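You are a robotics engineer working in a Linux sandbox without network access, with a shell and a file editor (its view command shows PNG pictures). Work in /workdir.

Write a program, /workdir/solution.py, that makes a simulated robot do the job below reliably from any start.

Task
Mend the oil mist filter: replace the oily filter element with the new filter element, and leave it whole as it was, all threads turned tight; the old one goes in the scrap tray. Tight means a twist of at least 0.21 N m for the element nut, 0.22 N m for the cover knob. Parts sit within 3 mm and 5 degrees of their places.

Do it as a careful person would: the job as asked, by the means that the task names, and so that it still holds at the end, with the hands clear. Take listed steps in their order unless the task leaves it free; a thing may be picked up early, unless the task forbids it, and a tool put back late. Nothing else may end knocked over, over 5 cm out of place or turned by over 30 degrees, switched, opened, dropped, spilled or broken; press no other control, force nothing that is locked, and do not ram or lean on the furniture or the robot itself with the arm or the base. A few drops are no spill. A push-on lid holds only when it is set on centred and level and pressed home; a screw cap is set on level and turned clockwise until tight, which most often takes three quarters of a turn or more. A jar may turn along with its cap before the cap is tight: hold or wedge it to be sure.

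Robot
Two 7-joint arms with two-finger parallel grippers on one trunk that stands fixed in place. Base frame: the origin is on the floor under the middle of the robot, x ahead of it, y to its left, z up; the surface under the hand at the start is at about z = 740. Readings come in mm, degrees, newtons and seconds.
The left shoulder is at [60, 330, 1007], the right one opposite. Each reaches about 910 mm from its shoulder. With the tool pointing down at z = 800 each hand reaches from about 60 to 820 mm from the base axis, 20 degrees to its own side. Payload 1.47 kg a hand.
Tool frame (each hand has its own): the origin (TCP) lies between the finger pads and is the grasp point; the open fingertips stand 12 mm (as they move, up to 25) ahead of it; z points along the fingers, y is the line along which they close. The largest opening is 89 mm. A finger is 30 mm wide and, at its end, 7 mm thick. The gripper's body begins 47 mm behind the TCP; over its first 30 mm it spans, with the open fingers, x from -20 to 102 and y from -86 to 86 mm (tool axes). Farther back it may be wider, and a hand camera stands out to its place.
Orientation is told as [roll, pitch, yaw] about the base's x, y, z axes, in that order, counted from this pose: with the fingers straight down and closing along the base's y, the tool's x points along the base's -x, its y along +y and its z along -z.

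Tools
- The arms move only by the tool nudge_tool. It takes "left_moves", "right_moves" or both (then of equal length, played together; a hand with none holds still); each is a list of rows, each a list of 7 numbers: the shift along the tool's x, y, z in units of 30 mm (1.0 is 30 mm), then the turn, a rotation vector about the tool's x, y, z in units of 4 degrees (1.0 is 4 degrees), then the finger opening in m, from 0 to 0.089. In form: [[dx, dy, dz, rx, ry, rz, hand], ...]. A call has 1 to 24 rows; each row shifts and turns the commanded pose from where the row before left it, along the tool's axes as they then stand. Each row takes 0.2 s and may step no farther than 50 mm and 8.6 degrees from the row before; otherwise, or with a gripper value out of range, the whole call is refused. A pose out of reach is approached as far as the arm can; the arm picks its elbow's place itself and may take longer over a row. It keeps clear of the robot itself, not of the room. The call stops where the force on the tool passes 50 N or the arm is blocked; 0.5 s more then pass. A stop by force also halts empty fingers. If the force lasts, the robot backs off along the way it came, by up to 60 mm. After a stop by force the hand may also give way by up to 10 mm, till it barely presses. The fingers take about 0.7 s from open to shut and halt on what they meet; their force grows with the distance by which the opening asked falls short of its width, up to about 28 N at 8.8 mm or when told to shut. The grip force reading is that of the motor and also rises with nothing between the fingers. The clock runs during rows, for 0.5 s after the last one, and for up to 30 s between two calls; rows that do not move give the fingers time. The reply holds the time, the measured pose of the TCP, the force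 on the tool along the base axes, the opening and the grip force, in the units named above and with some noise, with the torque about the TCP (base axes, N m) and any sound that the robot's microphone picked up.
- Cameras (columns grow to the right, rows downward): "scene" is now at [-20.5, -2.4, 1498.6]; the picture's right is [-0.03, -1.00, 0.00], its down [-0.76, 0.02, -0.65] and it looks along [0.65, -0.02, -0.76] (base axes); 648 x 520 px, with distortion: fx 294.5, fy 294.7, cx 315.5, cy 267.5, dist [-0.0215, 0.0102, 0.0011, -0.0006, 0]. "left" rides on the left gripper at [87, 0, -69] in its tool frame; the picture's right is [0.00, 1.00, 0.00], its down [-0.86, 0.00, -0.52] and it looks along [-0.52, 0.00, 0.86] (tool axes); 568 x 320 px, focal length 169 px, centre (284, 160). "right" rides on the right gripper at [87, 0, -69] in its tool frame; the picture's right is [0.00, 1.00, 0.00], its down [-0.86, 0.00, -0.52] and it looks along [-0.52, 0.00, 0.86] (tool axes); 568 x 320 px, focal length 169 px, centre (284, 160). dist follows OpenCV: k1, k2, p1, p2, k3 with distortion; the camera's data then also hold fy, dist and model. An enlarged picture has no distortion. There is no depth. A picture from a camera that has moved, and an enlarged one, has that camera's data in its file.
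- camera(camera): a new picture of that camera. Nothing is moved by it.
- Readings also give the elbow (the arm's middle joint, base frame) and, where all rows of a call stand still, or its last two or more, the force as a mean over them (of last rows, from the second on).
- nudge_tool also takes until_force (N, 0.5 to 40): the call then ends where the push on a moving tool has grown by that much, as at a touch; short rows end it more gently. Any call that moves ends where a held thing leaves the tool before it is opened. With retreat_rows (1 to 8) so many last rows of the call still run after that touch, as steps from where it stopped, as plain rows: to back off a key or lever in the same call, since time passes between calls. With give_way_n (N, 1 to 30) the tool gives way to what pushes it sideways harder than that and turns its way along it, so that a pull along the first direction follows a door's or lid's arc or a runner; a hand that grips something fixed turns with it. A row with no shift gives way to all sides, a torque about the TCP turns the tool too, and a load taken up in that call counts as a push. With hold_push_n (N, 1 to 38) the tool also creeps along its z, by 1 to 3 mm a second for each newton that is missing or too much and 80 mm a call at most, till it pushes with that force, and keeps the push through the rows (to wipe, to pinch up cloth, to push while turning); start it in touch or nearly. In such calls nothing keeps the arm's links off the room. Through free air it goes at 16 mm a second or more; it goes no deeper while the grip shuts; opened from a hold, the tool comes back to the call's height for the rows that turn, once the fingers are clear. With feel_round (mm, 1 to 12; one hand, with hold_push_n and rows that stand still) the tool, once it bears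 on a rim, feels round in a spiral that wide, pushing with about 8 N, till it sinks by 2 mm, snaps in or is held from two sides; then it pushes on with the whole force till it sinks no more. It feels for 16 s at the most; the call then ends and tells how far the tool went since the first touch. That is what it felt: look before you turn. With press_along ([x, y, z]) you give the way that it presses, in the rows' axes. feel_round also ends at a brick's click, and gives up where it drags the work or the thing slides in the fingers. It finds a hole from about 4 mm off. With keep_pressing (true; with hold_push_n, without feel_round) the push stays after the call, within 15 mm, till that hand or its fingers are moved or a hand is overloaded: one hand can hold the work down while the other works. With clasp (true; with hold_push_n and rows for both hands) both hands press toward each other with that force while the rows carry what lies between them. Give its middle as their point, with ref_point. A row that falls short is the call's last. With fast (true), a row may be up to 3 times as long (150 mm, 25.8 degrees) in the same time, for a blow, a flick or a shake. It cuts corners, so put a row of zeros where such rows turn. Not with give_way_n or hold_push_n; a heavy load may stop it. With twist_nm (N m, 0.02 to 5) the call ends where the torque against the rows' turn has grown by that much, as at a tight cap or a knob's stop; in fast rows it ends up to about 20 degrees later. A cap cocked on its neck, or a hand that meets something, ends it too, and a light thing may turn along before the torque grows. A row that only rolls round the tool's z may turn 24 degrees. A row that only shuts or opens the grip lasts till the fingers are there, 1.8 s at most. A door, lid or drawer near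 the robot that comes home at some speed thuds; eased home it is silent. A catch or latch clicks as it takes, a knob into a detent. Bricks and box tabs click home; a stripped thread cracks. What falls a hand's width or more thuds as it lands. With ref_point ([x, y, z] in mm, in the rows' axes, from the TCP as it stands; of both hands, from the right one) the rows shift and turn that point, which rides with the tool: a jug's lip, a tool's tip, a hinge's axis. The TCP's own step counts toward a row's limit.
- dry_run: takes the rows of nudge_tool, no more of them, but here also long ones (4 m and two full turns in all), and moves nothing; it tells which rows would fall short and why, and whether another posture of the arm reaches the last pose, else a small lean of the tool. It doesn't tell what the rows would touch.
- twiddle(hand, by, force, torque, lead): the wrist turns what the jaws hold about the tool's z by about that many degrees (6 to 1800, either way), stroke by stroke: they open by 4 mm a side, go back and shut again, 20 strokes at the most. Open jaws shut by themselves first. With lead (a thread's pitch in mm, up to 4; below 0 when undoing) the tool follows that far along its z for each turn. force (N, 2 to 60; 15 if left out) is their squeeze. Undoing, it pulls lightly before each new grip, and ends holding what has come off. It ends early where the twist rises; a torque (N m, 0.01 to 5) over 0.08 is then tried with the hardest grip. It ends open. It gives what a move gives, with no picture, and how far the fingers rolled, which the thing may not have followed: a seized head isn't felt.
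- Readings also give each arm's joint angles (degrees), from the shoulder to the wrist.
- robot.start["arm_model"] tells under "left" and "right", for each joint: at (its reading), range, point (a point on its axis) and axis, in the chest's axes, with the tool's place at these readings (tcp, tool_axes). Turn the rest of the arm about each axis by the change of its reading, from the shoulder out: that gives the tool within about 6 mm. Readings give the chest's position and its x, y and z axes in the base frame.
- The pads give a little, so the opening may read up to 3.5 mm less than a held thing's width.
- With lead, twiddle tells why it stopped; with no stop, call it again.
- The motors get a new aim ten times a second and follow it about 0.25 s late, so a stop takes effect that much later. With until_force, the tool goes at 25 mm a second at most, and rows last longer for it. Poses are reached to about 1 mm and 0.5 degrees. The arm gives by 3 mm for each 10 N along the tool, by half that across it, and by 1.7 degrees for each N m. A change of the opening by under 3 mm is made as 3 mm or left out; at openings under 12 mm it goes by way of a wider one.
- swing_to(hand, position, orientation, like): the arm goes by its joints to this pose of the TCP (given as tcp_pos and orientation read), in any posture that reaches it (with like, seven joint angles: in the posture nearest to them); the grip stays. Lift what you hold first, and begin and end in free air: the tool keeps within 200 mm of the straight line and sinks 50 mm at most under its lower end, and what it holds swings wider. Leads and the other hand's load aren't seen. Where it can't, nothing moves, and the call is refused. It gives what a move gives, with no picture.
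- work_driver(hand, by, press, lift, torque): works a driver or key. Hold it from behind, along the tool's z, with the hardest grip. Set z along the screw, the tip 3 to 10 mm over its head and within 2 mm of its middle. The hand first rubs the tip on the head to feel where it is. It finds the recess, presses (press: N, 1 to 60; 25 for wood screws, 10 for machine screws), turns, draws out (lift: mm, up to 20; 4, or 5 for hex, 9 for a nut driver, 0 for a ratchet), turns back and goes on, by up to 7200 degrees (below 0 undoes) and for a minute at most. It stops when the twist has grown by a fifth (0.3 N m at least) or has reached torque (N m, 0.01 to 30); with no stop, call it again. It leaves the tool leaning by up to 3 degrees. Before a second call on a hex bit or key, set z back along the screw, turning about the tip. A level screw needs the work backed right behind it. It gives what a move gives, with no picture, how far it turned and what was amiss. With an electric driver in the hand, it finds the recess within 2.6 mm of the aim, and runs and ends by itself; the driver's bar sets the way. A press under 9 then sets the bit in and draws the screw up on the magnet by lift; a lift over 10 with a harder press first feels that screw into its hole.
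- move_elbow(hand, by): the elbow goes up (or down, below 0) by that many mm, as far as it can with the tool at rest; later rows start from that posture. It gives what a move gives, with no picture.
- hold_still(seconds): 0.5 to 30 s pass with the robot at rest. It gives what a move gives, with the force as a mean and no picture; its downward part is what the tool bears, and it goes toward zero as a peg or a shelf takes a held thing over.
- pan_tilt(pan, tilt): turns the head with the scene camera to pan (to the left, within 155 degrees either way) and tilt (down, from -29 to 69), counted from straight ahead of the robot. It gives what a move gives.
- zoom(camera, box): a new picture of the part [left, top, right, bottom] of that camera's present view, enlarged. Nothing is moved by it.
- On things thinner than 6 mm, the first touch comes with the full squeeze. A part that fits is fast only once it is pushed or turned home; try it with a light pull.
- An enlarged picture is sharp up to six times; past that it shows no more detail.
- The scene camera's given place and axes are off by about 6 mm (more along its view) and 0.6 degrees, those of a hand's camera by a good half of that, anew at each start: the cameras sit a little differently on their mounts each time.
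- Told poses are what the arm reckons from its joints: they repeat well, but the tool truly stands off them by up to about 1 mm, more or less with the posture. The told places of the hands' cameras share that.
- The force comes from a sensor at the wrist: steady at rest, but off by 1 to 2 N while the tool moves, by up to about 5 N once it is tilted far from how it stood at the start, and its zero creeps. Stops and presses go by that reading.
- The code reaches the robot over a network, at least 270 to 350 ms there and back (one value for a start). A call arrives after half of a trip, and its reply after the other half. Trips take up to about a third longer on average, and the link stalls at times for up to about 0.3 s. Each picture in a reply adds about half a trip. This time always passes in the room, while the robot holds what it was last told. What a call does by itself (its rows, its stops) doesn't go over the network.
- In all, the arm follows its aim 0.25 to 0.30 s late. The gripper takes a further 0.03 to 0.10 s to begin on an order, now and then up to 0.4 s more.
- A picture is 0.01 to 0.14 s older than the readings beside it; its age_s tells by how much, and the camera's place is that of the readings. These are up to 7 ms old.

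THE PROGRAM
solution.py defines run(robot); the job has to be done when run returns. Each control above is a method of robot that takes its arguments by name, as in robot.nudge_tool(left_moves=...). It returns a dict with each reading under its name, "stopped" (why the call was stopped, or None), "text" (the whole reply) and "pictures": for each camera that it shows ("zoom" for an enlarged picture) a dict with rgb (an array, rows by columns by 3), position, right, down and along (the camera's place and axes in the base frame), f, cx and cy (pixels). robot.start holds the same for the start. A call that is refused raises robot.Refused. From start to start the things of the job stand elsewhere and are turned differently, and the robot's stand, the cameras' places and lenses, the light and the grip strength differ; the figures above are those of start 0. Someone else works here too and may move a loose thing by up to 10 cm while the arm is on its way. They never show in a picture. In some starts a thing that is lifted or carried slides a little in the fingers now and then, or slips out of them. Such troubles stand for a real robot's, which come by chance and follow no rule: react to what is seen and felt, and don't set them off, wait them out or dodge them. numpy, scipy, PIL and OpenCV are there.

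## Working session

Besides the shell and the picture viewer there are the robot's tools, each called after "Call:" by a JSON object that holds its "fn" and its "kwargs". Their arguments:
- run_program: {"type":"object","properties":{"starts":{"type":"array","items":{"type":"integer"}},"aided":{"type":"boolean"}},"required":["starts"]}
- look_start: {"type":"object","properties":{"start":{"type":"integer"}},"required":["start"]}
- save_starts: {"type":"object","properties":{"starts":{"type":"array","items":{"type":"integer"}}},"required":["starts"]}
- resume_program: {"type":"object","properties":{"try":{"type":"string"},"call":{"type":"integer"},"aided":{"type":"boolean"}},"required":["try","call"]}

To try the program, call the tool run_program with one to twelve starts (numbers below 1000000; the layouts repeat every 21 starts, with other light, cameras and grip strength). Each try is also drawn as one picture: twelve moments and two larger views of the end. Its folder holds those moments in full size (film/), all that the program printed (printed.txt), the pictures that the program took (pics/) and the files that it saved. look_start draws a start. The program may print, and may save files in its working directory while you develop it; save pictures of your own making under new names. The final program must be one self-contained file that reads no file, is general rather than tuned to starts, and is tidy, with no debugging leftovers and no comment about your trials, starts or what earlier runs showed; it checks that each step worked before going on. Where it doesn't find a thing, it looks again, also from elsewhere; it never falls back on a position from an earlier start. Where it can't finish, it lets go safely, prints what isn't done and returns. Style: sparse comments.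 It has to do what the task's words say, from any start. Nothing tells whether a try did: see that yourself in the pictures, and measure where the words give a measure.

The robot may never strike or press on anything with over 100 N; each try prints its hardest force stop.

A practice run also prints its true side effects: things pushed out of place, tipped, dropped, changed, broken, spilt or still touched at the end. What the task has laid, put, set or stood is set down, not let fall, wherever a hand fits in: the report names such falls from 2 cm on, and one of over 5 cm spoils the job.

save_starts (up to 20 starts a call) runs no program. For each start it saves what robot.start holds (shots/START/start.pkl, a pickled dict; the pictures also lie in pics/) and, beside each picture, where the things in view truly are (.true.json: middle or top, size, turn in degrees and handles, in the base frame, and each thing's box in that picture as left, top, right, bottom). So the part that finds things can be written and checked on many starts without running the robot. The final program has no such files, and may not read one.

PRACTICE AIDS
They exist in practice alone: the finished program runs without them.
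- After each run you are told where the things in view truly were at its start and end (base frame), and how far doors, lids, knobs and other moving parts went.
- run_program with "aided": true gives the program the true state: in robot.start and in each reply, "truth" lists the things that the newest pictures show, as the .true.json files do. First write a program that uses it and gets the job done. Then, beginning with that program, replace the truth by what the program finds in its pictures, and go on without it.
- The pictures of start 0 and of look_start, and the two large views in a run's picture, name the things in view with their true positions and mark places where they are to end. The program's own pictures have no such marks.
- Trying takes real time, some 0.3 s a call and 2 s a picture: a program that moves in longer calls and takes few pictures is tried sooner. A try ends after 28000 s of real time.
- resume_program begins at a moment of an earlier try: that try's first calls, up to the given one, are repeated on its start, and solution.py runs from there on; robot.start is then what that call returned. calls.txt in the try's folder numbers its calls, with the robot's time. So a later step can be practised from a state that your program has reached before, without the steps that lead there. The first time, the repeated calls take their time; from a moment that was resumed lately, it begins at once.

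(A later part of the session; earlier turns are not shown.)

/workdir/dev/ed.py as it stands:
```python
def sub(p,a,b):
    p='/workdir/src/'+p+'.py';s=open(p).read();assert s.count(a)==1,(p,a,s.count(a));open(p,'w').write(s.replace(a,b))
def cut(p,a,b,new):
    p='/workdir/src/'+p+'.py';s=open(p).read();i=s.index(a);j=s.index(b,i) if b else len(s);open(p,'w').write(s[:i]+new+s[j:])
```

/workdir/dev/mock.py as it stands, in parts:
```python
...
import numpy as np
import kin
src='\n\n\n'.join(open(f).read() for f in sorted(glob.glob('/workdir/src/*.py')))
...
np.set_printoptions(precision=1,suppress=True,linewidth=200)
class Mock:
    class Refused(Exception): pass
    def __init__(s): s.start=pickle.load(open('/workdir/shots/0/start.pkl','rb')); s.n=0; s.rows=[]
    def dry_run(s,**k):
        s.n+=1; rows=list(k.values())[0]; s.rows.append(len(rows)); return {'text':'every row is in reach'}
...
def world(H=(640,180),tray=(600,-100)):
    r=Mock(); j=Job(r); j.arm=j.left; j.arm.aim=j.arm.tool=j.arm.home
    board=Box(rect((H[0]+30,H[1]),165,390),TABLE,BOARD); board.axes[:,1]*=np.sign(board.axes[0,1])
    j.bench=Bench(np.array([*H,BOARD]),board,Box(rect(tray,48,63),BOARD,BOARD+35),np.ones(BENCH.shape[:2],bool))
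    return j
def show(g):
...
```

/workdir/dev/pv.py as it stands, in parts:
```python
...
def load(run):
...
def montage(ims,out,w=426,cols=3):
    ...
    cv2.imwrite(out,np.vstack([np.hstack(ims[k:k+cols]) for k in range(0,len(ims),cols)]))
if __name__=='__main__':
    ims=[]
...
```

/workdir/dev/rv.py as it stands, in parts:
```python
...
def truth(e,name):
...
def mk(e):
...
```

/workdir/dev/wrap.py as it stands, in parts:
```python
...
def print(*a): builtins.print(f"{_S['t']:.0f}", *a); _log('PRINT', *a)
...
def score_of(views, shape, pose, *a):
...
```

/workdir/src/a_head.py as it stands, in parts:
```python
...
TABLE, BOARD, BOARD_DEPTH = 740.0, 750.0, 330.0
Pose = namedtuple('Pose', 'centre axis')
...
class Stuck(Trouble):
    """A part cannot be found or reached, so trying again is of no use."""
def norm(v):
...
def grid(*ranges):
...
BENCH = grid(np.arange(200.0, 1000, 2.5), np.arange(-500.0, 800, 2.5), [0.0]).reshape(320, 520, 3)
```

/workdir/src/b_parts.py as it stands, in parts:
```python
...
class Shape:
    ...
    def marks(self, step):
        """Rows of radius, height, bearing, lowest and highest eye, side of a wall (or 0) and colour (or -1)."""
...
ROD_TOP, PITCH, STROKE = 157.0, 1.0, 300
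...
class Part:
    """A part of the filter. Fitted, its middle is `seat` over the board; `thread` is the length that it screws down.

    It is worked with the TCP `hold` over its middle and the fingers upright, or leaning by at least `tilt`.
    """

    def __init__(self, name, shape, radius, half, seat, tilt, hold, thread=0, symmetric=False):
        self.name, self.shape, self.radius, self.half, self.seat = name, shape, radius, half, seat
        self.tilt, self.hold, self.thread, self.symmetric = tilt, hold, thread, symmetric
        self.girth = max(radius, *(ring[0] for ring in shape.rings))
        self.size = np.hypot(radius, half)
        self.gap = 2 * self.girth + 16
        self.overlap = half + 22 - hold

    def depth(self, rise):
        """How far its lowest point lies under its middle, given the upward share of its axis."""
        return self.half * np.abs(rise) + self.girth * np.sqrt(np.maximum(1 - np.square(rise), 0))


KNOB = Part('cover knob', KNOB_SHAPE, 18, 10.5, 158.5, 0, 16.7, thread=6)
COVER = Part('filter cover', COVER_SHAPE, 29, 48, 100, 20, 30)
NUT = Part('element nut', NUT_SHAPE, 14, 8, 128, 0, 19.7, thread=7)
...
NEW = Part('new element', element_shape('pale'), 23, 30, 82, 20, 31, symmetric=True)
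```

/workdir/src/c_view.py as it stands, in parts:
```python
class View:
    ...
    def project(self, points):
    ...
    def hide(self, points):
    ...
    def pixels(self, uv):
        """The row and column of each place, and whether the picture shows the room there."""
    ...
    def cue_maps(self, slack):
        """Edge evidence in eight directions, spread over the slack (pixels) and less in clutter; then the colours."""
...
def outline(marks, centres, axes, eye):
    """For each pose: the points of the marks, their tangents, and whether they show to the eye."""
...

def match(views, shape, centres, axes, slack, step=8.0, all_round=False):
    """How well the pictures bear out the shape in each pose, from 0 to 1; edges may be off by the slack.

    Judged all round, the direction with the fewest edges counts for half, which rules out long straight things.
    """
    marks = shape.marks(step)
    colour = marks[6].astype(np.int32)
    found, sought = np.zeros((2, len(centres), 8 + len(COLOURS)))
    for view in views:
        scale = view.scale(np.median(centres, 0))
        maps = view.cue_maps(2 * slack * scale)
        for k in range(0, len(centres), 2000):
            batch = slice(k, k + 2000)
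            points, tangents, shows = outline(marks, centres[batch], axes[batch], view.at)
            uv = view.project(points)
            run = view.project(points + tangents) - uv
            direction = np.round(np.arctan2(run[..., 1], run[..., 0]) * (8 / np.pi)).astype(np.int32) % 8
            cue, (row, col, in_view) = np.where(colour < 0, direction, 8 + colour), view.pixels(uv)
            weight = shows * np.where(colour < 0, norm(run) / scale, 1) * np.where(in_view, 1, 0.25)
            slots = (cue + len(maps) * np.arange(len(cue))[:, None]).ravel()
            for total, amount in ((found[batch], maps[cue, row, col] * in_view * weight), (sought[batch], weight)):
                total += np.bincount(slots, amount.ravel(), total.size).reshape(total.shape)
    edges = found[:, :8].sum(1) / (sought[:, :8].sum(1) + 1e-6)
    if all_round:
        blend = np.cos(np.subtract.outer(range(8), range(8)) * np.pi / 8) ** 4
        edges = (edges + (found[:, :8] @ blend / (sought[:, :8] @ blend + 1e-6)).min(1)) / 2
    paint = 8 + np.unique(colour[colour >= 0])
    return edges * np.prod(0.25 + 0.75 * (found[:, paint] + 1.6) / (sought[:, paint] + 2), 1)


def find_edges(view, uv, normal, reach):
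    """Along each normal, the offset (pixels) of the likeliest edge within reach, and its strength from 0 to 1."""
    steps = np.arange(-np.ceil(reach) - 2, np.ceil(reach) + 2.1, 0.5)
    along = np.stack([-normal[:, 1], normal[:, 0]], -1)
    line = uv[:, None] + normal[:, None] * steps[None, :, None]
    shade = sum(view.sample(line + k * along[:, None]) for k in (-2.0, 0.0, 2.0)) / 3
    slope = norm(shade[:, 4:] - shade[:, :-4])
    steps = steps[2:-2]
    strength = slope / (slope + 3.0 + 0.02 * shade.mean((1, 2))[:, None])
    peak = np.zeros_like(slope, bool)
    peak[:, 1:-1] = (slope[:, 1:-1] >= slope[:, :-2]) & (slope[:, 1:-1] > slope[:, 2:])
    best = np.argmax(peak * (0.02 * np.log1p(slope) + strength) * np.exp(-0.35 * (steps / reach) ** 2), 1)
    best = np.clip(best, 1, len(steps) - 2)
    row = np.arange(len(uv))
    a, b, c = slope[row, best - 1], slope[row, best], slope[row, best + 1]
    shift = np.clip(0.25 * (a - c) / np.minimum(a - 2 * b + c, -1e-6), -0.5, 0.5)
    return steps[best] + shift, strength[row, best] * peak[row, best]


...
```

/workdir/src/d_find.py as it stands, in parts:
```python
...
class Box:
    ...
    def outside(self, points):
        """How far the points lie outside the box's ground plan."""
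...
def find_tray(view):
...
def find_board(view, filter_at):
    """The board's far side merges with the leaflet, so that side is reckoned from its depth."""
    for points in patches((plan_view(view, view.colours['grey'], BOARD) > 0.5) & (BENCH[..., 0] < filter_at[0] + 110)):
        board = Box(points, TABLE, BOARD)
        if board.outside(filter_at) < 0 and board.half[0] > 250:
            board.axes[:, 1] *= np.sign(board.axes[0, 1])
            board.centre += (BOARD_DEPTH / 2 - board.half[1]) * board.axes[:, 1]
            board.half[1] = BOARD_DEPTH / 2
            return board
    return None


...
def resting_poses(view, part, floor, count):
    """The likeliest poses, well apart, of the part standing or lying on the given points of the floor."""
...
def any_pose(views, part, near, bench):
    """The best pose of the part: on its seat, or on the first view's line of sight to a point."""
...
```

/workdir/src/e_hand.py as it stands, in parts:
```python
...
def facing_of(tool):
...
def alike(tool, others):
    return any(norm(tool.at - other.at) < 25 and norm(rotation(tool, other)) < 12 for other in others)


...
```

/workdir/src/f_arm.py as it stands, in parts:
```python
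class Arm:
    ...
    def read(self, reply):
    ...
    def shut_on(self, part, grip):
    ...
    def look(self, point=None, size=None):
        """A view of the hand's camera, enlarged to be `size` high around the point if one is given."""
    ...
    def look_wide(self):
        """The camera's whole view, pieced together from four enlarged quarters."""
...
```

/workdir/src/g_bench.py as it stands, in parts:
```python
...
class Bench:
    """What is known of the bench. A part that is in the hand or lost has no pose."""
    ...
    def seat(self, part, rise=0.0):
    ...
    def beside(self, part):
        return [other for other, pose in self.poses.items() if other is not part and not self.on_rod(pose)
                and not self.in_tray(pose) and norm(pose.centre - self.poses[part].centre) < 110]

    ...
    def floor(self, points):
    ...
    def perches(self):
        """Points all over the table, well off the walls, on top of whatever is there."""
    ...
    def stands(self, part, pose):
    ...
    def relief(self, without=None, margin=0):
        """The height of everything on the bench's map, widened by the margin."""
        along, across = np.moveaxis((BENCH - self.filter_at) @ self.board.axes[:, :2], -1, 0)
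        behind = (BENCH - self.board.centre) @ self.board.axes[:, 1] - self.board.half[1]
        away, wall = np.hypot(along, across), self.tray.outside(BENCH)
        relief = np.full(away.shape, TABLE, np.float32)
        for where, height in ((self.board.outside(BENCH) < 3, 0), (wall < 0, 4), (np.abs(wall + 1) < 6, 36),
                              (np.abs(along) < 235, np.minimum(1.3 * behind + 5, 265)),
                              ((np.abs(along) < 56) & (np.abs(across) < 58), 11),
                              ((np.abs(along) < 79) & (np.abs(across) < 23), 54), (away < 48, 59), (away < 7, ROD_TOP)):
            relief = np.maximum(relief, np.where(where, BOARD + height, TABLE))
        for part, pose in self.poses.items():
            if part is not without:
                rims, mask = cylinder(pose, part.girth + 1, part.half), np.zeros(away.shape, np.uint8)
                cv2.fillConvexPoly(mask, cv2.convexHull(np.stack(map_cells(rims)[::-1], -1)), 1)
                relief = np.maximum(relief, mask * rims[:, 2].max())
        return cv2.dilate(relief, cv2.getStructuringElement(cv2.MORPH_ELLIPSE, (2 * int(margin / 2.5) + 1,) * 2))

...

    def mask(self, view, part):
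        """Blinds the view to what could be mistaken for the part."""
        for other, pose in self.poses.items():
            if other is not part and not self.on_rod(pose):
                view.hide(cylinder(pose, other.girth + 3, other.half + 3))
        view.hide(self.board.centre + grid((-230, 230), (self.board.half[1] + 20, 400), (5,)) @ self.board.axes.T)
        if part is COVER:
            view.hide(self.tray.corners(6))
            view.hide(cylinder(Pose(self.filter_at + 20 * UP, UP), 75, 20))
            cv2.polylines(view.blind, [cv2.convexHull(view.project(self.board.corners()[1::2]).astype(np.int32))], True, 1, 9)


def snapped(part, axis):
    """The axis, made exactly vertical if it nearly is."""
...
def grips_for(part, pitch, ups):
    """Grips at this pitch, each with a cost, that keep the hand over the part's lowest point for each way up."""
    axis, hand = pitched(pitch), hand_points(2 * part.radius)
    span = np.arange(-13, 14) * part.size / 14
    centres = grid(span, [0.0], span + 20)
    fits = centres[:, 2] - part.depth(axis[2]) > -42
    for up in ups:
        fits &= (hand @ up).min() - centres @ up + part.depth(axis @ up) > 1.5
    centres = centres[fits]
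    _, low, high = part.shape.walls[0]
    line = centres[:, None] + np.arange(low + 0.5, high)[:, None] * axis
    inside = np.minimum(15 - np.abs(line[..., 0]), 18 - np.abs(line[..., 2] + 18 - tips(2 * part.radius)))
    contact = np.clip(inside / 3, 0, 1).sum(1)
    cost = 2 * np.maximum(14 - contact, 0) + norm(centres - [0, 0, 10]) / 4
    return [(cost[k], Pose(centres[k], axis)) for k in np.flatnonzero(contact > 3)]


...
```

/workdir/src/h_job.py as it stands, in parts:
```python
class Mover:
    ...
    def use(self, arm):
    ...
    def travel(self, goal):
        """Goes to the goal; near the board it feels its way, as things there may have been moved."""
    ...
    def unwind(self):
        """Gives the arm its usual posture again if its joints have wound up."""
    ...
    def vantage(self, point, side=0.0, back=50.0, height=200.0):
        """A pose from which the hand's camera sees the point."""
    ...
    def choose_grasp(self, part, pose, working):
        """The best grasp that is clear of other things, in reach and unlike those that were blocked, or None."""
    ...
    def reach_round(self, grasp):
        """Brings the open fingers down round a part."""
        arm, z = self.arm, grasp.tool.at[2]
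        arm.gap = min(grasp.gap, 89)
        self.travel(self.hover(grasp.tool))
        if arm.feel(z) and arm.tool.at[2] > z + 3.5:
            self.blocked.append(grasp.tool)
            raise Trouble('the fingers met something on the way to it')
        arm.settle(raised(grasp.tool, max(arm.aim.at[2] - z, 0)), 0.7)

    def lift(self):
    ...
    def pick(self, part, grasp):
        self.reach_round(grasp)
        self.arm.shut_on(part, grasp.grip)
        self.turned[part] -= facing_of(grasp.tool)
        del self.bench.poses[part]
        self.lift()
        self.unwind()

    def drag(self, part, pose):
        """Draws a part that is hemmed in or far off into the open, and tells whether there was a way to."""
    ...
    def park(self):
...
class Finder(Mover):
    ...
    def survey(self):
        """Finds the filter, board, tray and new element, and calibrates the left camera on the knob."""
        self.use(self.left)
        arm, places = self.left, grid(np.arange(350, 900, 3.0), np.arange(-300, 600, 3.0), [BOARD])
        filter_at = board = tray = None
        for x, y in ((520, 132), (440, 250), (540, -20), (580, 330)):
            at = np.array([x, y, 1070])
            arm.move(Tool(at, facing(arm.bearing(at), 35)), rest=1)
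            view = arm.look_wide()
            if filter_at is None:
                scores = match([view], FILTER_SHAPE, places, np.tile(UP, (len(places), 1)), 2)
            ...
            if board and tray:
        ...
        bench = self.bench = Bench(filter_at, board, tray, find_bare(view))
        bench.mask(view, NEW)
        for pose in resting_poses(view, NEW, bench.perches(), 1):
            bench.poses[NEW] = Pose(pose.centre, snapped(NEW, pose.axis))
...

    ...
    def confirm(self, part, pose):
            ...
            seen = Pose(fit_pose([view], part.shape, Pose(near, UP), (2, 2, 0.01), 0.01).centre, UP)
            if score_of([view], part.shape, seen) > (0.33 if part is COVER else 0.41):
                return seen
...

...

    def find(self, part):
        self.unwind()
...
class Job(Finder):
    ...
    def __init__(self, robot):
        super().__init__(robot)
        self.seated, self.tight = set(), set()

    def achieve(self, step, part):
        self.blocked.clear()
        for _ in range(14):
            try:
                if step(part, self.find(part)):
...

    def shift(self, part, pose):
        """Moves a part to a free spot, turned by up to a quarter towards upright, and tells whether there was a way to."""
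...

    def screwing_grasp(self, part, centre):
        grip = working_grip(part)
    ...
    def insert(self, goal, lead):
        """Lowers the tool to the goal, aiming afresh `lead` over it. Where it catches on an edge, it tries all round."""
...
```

View /workdir/pics/a.png

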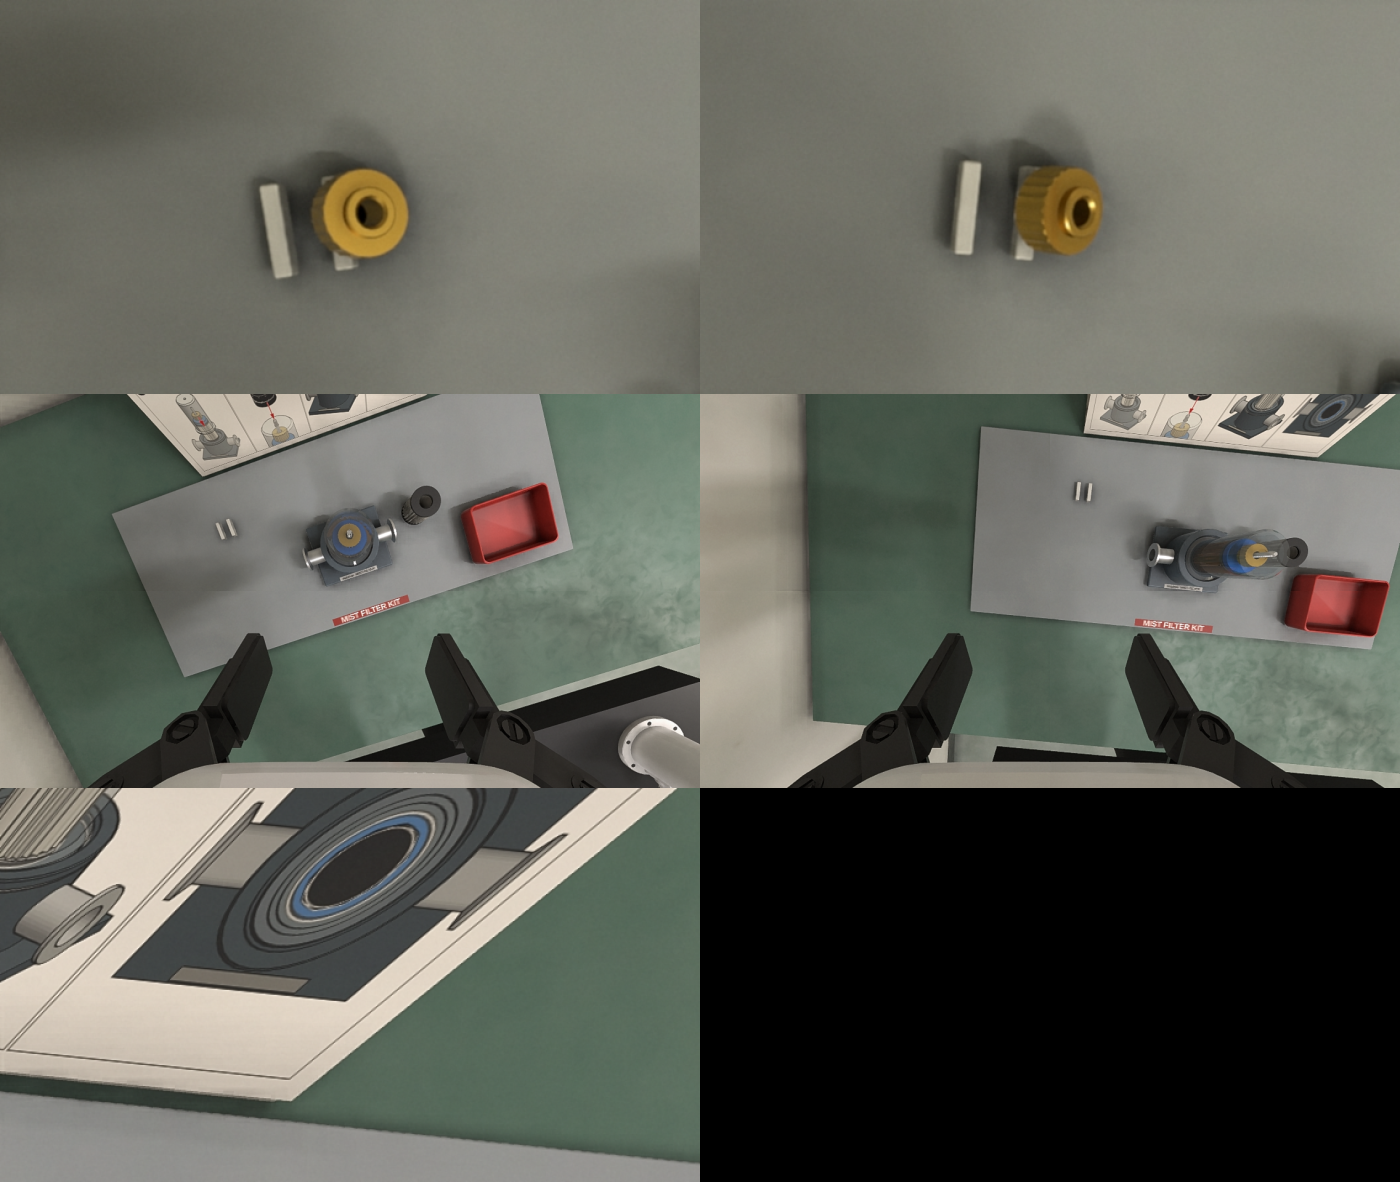

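```bash
cd /workdir && python3 - <<'E'
exec(open('dev/ed.py').read())
cut('c_view','    marks = shape.marks(step)\n    colour','def find_edges','''    marks = shape.marks(step)
    scales = [view.scale(np.median(centres, 0)) for view in views]
    paint, scores = 8 + np.unique(marks[6][marks[6] >= 0]).astype(int), []
    blend = np.cos(np.subtract.outer(range(8), range(8)) * np.pi / 8) ** 4
    for k in range(0, len(centres), 2000):
        found, sought = sum(tally(view, marks, centres[k:k + 2000], axes[k:k + 2000], slack, scale)
                            for view, scale in zip(views, scales))
        edges = found[:, :8].sum(1) / (sought[:, :8].sum(1) + 1e-6)
        if all_round:
            edges = (edges + (found[:, :8] @ blend / (sought[:, :8] @ blend + 1e-6)).min(1)) / 2
        scores.append(edges * np.prod(0.25 + 0.75 * (found[:, paint] + 1.6) / (sought[:, paint] + 2), 1))
    return np.concatenate(scores)


''')
sub('c_view','def match(','''def tally(view, marks, centres, axes, slack, scale):
    """For each pose and each of the view's cues: how much of it is found under the marks, and how much was sought."""
    maps, colour = view.cue_maps(2 * slack * scale), marks[6].astype(np.int32)
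    points, tangents, shows = outline(marks, centres, axes, view.at)
    uv = view.project(points)
    run = view.project(points + tangents) - uv
    direction = np.round(np.arctan2(run[..., 1], run[..., 0]) * (8 / np.pi)).astype(np.int32) % 8
    cue, (row, col, in_view) = np.where(colour < 0, direction, 8 + colour), view.pixels(uv)
    weight = shows * np.where(colour < 0, norm(run) / scale, 1) * np.where(in_view, 1, 0.25)
    slots = (cue + len(maps) * np.arange(len(cue))[:, None]).ravel()
    return np.array([np.bincount(slots, amount.ravel(), len(cue) * len(maps)).reshape(len(cue), -1)
                     for amount in (maps[cue, row, col] * in_view * weight, weight)])


def match(''')
sub('b_parts','''    It is worked with the TCP `hold` over its middle and the fingers upright, or leaning by at least `tilt`.
    """

    def __init__(self, name, shape, radius, half, seat, tilt, hold, thread=0, symmetric=False):
        self.name, self.shape, self.radius, self.half, self.seat = name, shape, radius, half, seat
        self.tilt, self.hold, self.thread, self.symmetric = tilt, hold, thread, symmetric
''','''    It is worked with the TCP `hold` over its middle and the fingers upright, or leaning by at least `tilt`.
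    A match that scores over `sure` leaves no doubt that it is seen.
    """

    def __init__(self, name, shape, radius, half, seat, tilt, hold, thread=0, symmetric=False, sure=0.39):
        self.name, self.shape, self.radius, self.half, self.seat = name, shape, radius, half, seat
        self.tilt, self.hold, self.thread, self.symmetric, self.sure = tilt, hold, thread, symmetric, sure
''')
sub('b_parts','29, 48, 100, 20, 30)','29, 48, 100, 20, 30, sure=0.31)')
sub('d_find','''            board.axes[:, 1] *= np.sign(board.axes[0, 1])
''','''            board.axes[:, :2] *= np.sign([board.axes[1, 0], board.axes[0, 1]])
''')
sub('d_find','''    """The board's far side merges with the leaflet, so that side is reckoned from its depth."""''','''    """The board, with its axes to the left and to the back. Its far side merges with the leaflet and is reckoned."""''')
cut('g_bench','        along, across = np.moveaxis','        for part, pose in self.poses.items():\n            if part is not without','''        along, across = np.moveaxis((BENCH - self.filter_at) @ self.board.axes[:, :2], -1, 0)
        left, back = np.moveaxis((BENCH - self.board.centre) @ self.board.axes[:, :2], -1, 0)
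        away, wall = np.hypot(along, across), self.tray.outside(BENCH)
        board, bars = self.board.outside(BENCH) < 3, (np.abs(left - 200) < 19) & (np.abs(back - 70) < 18)
        plate, ports = (np.abs(along) < 56) & (np.abs(across) < 58), (np.abs(along) < 79) & (np.abs(across) < 23)
        leaflet = np.minimum(1.3 * (back - self.board.half[1]) + 5, 265)
        relief = np.full(away.shape, TABLE, np.float32)
        for where, height in ((board, 0), (bars, 10), (np.abs(left) < 235, leaflet), (wall < 0, 4), (np.abs(wall + 1) < 6, 36),
                              (plate, 11), (ports, 54), (away < 48, 59), (away < 7, ROD_TOP)):
            relief = np.maximum(relief, np.where(where, BOARD + height, TABLE))
''')
sub('g_bench','''        view.hide(self.board.centre + grid((-230, 230), (self.board.half[1] + 20, 400), (5,)) @ self.board.axes.T)
''','''        leaflet = np.vstack([grid((-230, 230), (20, 230), (0,)), grid((-230, 230), (150,), (260,))])
        view.hide(self.board.centre + (leaflet + [0, self.board.half[1], 0]) @ self.board.axes.T)
''')
sub('g_bench','''    def mask(self, view, part):
        """Blinds the view to what could be mistaken for the part."""
''','''    def mask(self, view, part, wide):
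        """Blinds the view to what could be mistaken for the part, and returns it."""
''')
sub('g_bench','        if part is COVER:\n','        if part is COVER and wide:\n')
sub('g_bench',"True, 1, 9)\n","True, 1, 9)\n        return view\n")
sub('g_bench','self.poses[part].centre) < 110]','self.poses[part].centre) < 130]')
sub('h_job','''        bench.mask(view, NEW)
        for pose in resting_poses(view, NEW,''','''        for pose in resting_poses(bench.mask(view, NEW, True), NEW,''')
cut('h_job',"            if score_of([view], part.shape, seen) >",'    def find(','''            if score_of([view], part.shape, seen) > part.sure + 0.02:
                return seen
        self.travel(self.vantage(pose.centre))
        score, pose = self.examine(part, pose.centre)
        return pose if score > 0.65 * part.sure else None

    def examine(self, part, near):
        """Looks from here and from two more places for the part in any pose near the point. Returns score and pose."""
        arm, bench, size = self.arm, self.bench, 110 + part.size
        views = [bench.mask(arm.look(near, size), part, False)]
        pose = any_pose(views, part, near, bench)
        if score_of(views, part.shape, pose, True) < 0.4 * part.sure:
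            return 0, pose
        for side in (-70, 70):
            self.travel(self.vantage(pose.centre, side, height=max(970 - pose.centre[2], 130)))
            views.append(bench.mask(arm.look(pose.centre, size), part, False))
        centre, axis = pose = any_pose(views, part, pose.centre, bench)
        score, axis = score_of(views, part.shape, pose, True), snapped(part, axis)
        if bench.stands(part, Pose(centre, np.abs(axis))):
            centre[2] = bench.floor(centre) + part.half
        return score, Pose(centre, axis)

    def search(self, part):
        """Looks all over the bench till the part is seen for sure, or else makes do with the best fair match."""
        arm, bench, best, least = self.arm, self.bench, None, 0.75 * part.sure
        arm.gap = 89
        for shift in ((0, 0), (0, 250), (0, -250), (-170, 0), (130, 0), (-170, -300), (-170, 300)):
            tool = self.vantage(bench.filter_at + [*shift, 0], back=90, height=290)
            self.travel(tool)
            view = bench.mask(arm.look_wide(), part, True)
            nears = [pose.centre for pose in resting_poses(view, part, bench.perches(), 3)]
            if not any(shift):
                nears.insert(min(len(nears), 1), bench.seat(part).centre)
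            for near in nears:
                self.travel(tool)
                score, pose = self.examine(part, near)
                if score > part.sure:
                    return pose
                if score > least:
                    least, best = score, pose
        if not best:
            raise Stuck(f'the {part.name} is not to be found')
        return best

''')
cut('h_job','    def shift(','    def screwing_grasp','''    def move_out(self, part, pose):
        """Moves a part to a free spot, turned by up to a quarter towards upright, and tells whether it could be grasped."""
        grasp = self.choose_grasp(part, pose, False)
        if grasp:
            self.pick(part, grasp)
            self.park()
        return bool(grasp)

    def stand_up(self, part, pose):
        """Moves out a part that lies badly. Failing that it clears its neighbours, drags it, or uses the right arm."""
        if self.move_out(part, pose):
            return
        for other in self.bench.beside(part):
            if other not in self.cleared:
                self.cleared.add(other)
                if self.move_out(other, self.find(other)):
                    return
        if not self.drag(part, pose):
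            self.use(self.right)
            self.travel(self.vantage(pose.centre))
            score, seen = self.examine(part, pose.centre)
            pose = seen if score > 0.65 * part.sure else pose
            if not (self.move_out(part, pose) or self.drag(part, pose)):
                raise Stuck(f'there is no way to get at the {part.name}')

''')
sub('h_job','self.seated, self.tight = set(), set()','self.seated, self.tight, self.cleared = set(), set(), set()')
sub('h_job','        self.blocked.clear()\n','        self.blocked.clear()\n        self.cleared.clear()\n')
sub('h_job','            self.blocked.append(grasp.tool)\n','')
sub('h_job','''        self.reach_round(grasp)
        self.arm.shut_on(part, grasp.grip)
        self.turned[part] -= facing_of(grasp.tool)
        del self.bench.poses[part]
        self.lift()
        self.unwind()
''','''        """Picks the part up. The grasp counts as blocked until that has worked."""
        self.blocked.append(grasp.tool)
        self.reach_round(grasp)
        self.arm.shut_on(part, grasp.grip)
        self.turned[part] -= facing_of(grasp.tool)
        del self.bench.poses[part]
        self.lift()
        self.blocked.pop()
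        self.unwind()
''')
sub('e_hand','other)) < 12 for','other)) < 20 for')
sub('g_bench','np.flatnonzero(contact > 3)','np.flatnonzero(contact > 2)')
s=open('dev/mock.py').read().replace("board.axes[:,1]*=np.sign(board.axes[0,1])","board.axes[:, :2] *= np.sign([board.axes[1, 0], board.axes[0, 1]])");open('dev/mock.py','w').write(s)
E
grep -n "sub\|held" /dev/null; python3 - <<'E'
import re,glob,pickle,numpy as np,cv2,sys
sys.argv=['x']
exec(open('/workdir/dev/pv.py').read().split("if __name__")[0])
exec(open('/workdir/dev/mock.py').read().split("class Mock")[0].replace("import kin","")) if 0 else None
# check board, bars and leaflet mask on logged survey views
ims=[]
for run in ('019_start14','019_start8','019_start9','019_start6'):
    L=load(run); e=[e for e in L if e['t']>142 and e['tag'].endswith('search')][0]; s=[x for x in L if x['tag']=='' or True][1]
    v0=mk(s); v0.white=e['white']; H=np.array([*truth(L[0],'filter cover')['centre'][:2],750.])
    b=Bench(H,find_board(v0,H),find_tray(v0),None); b.poses={}
    v=mk(e); b.mask(v,KNOB,True); im=show(v,blind=True)
    for l,k in grid((-19,19),(-18,18)):
        u=v.project(b.board.centre+b.board.axes@[200+l,70+k,10]); cv2.circle(im,tuple(u.astype(int).tolist()),2,(0,255,0),-1)
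    ims.append(im); print(b.board.centre-H,b.board.axes[:2,:2].round(2).ravel())
montage(ims,'/workdir/pics/a.png',w=700,cols=2)
E
```

```text
[27.5 -0.  -5. ] [ 0.  1.  1. -0.]
[27.5   1.25 -5.  ] [ 0.  1.  1. -0.]
[27.5 -0.  -5. ] [ 0.  1.  1. -0.]
[27.5 -5.  -5. ] [ 0.  1.  1. -0.]
```

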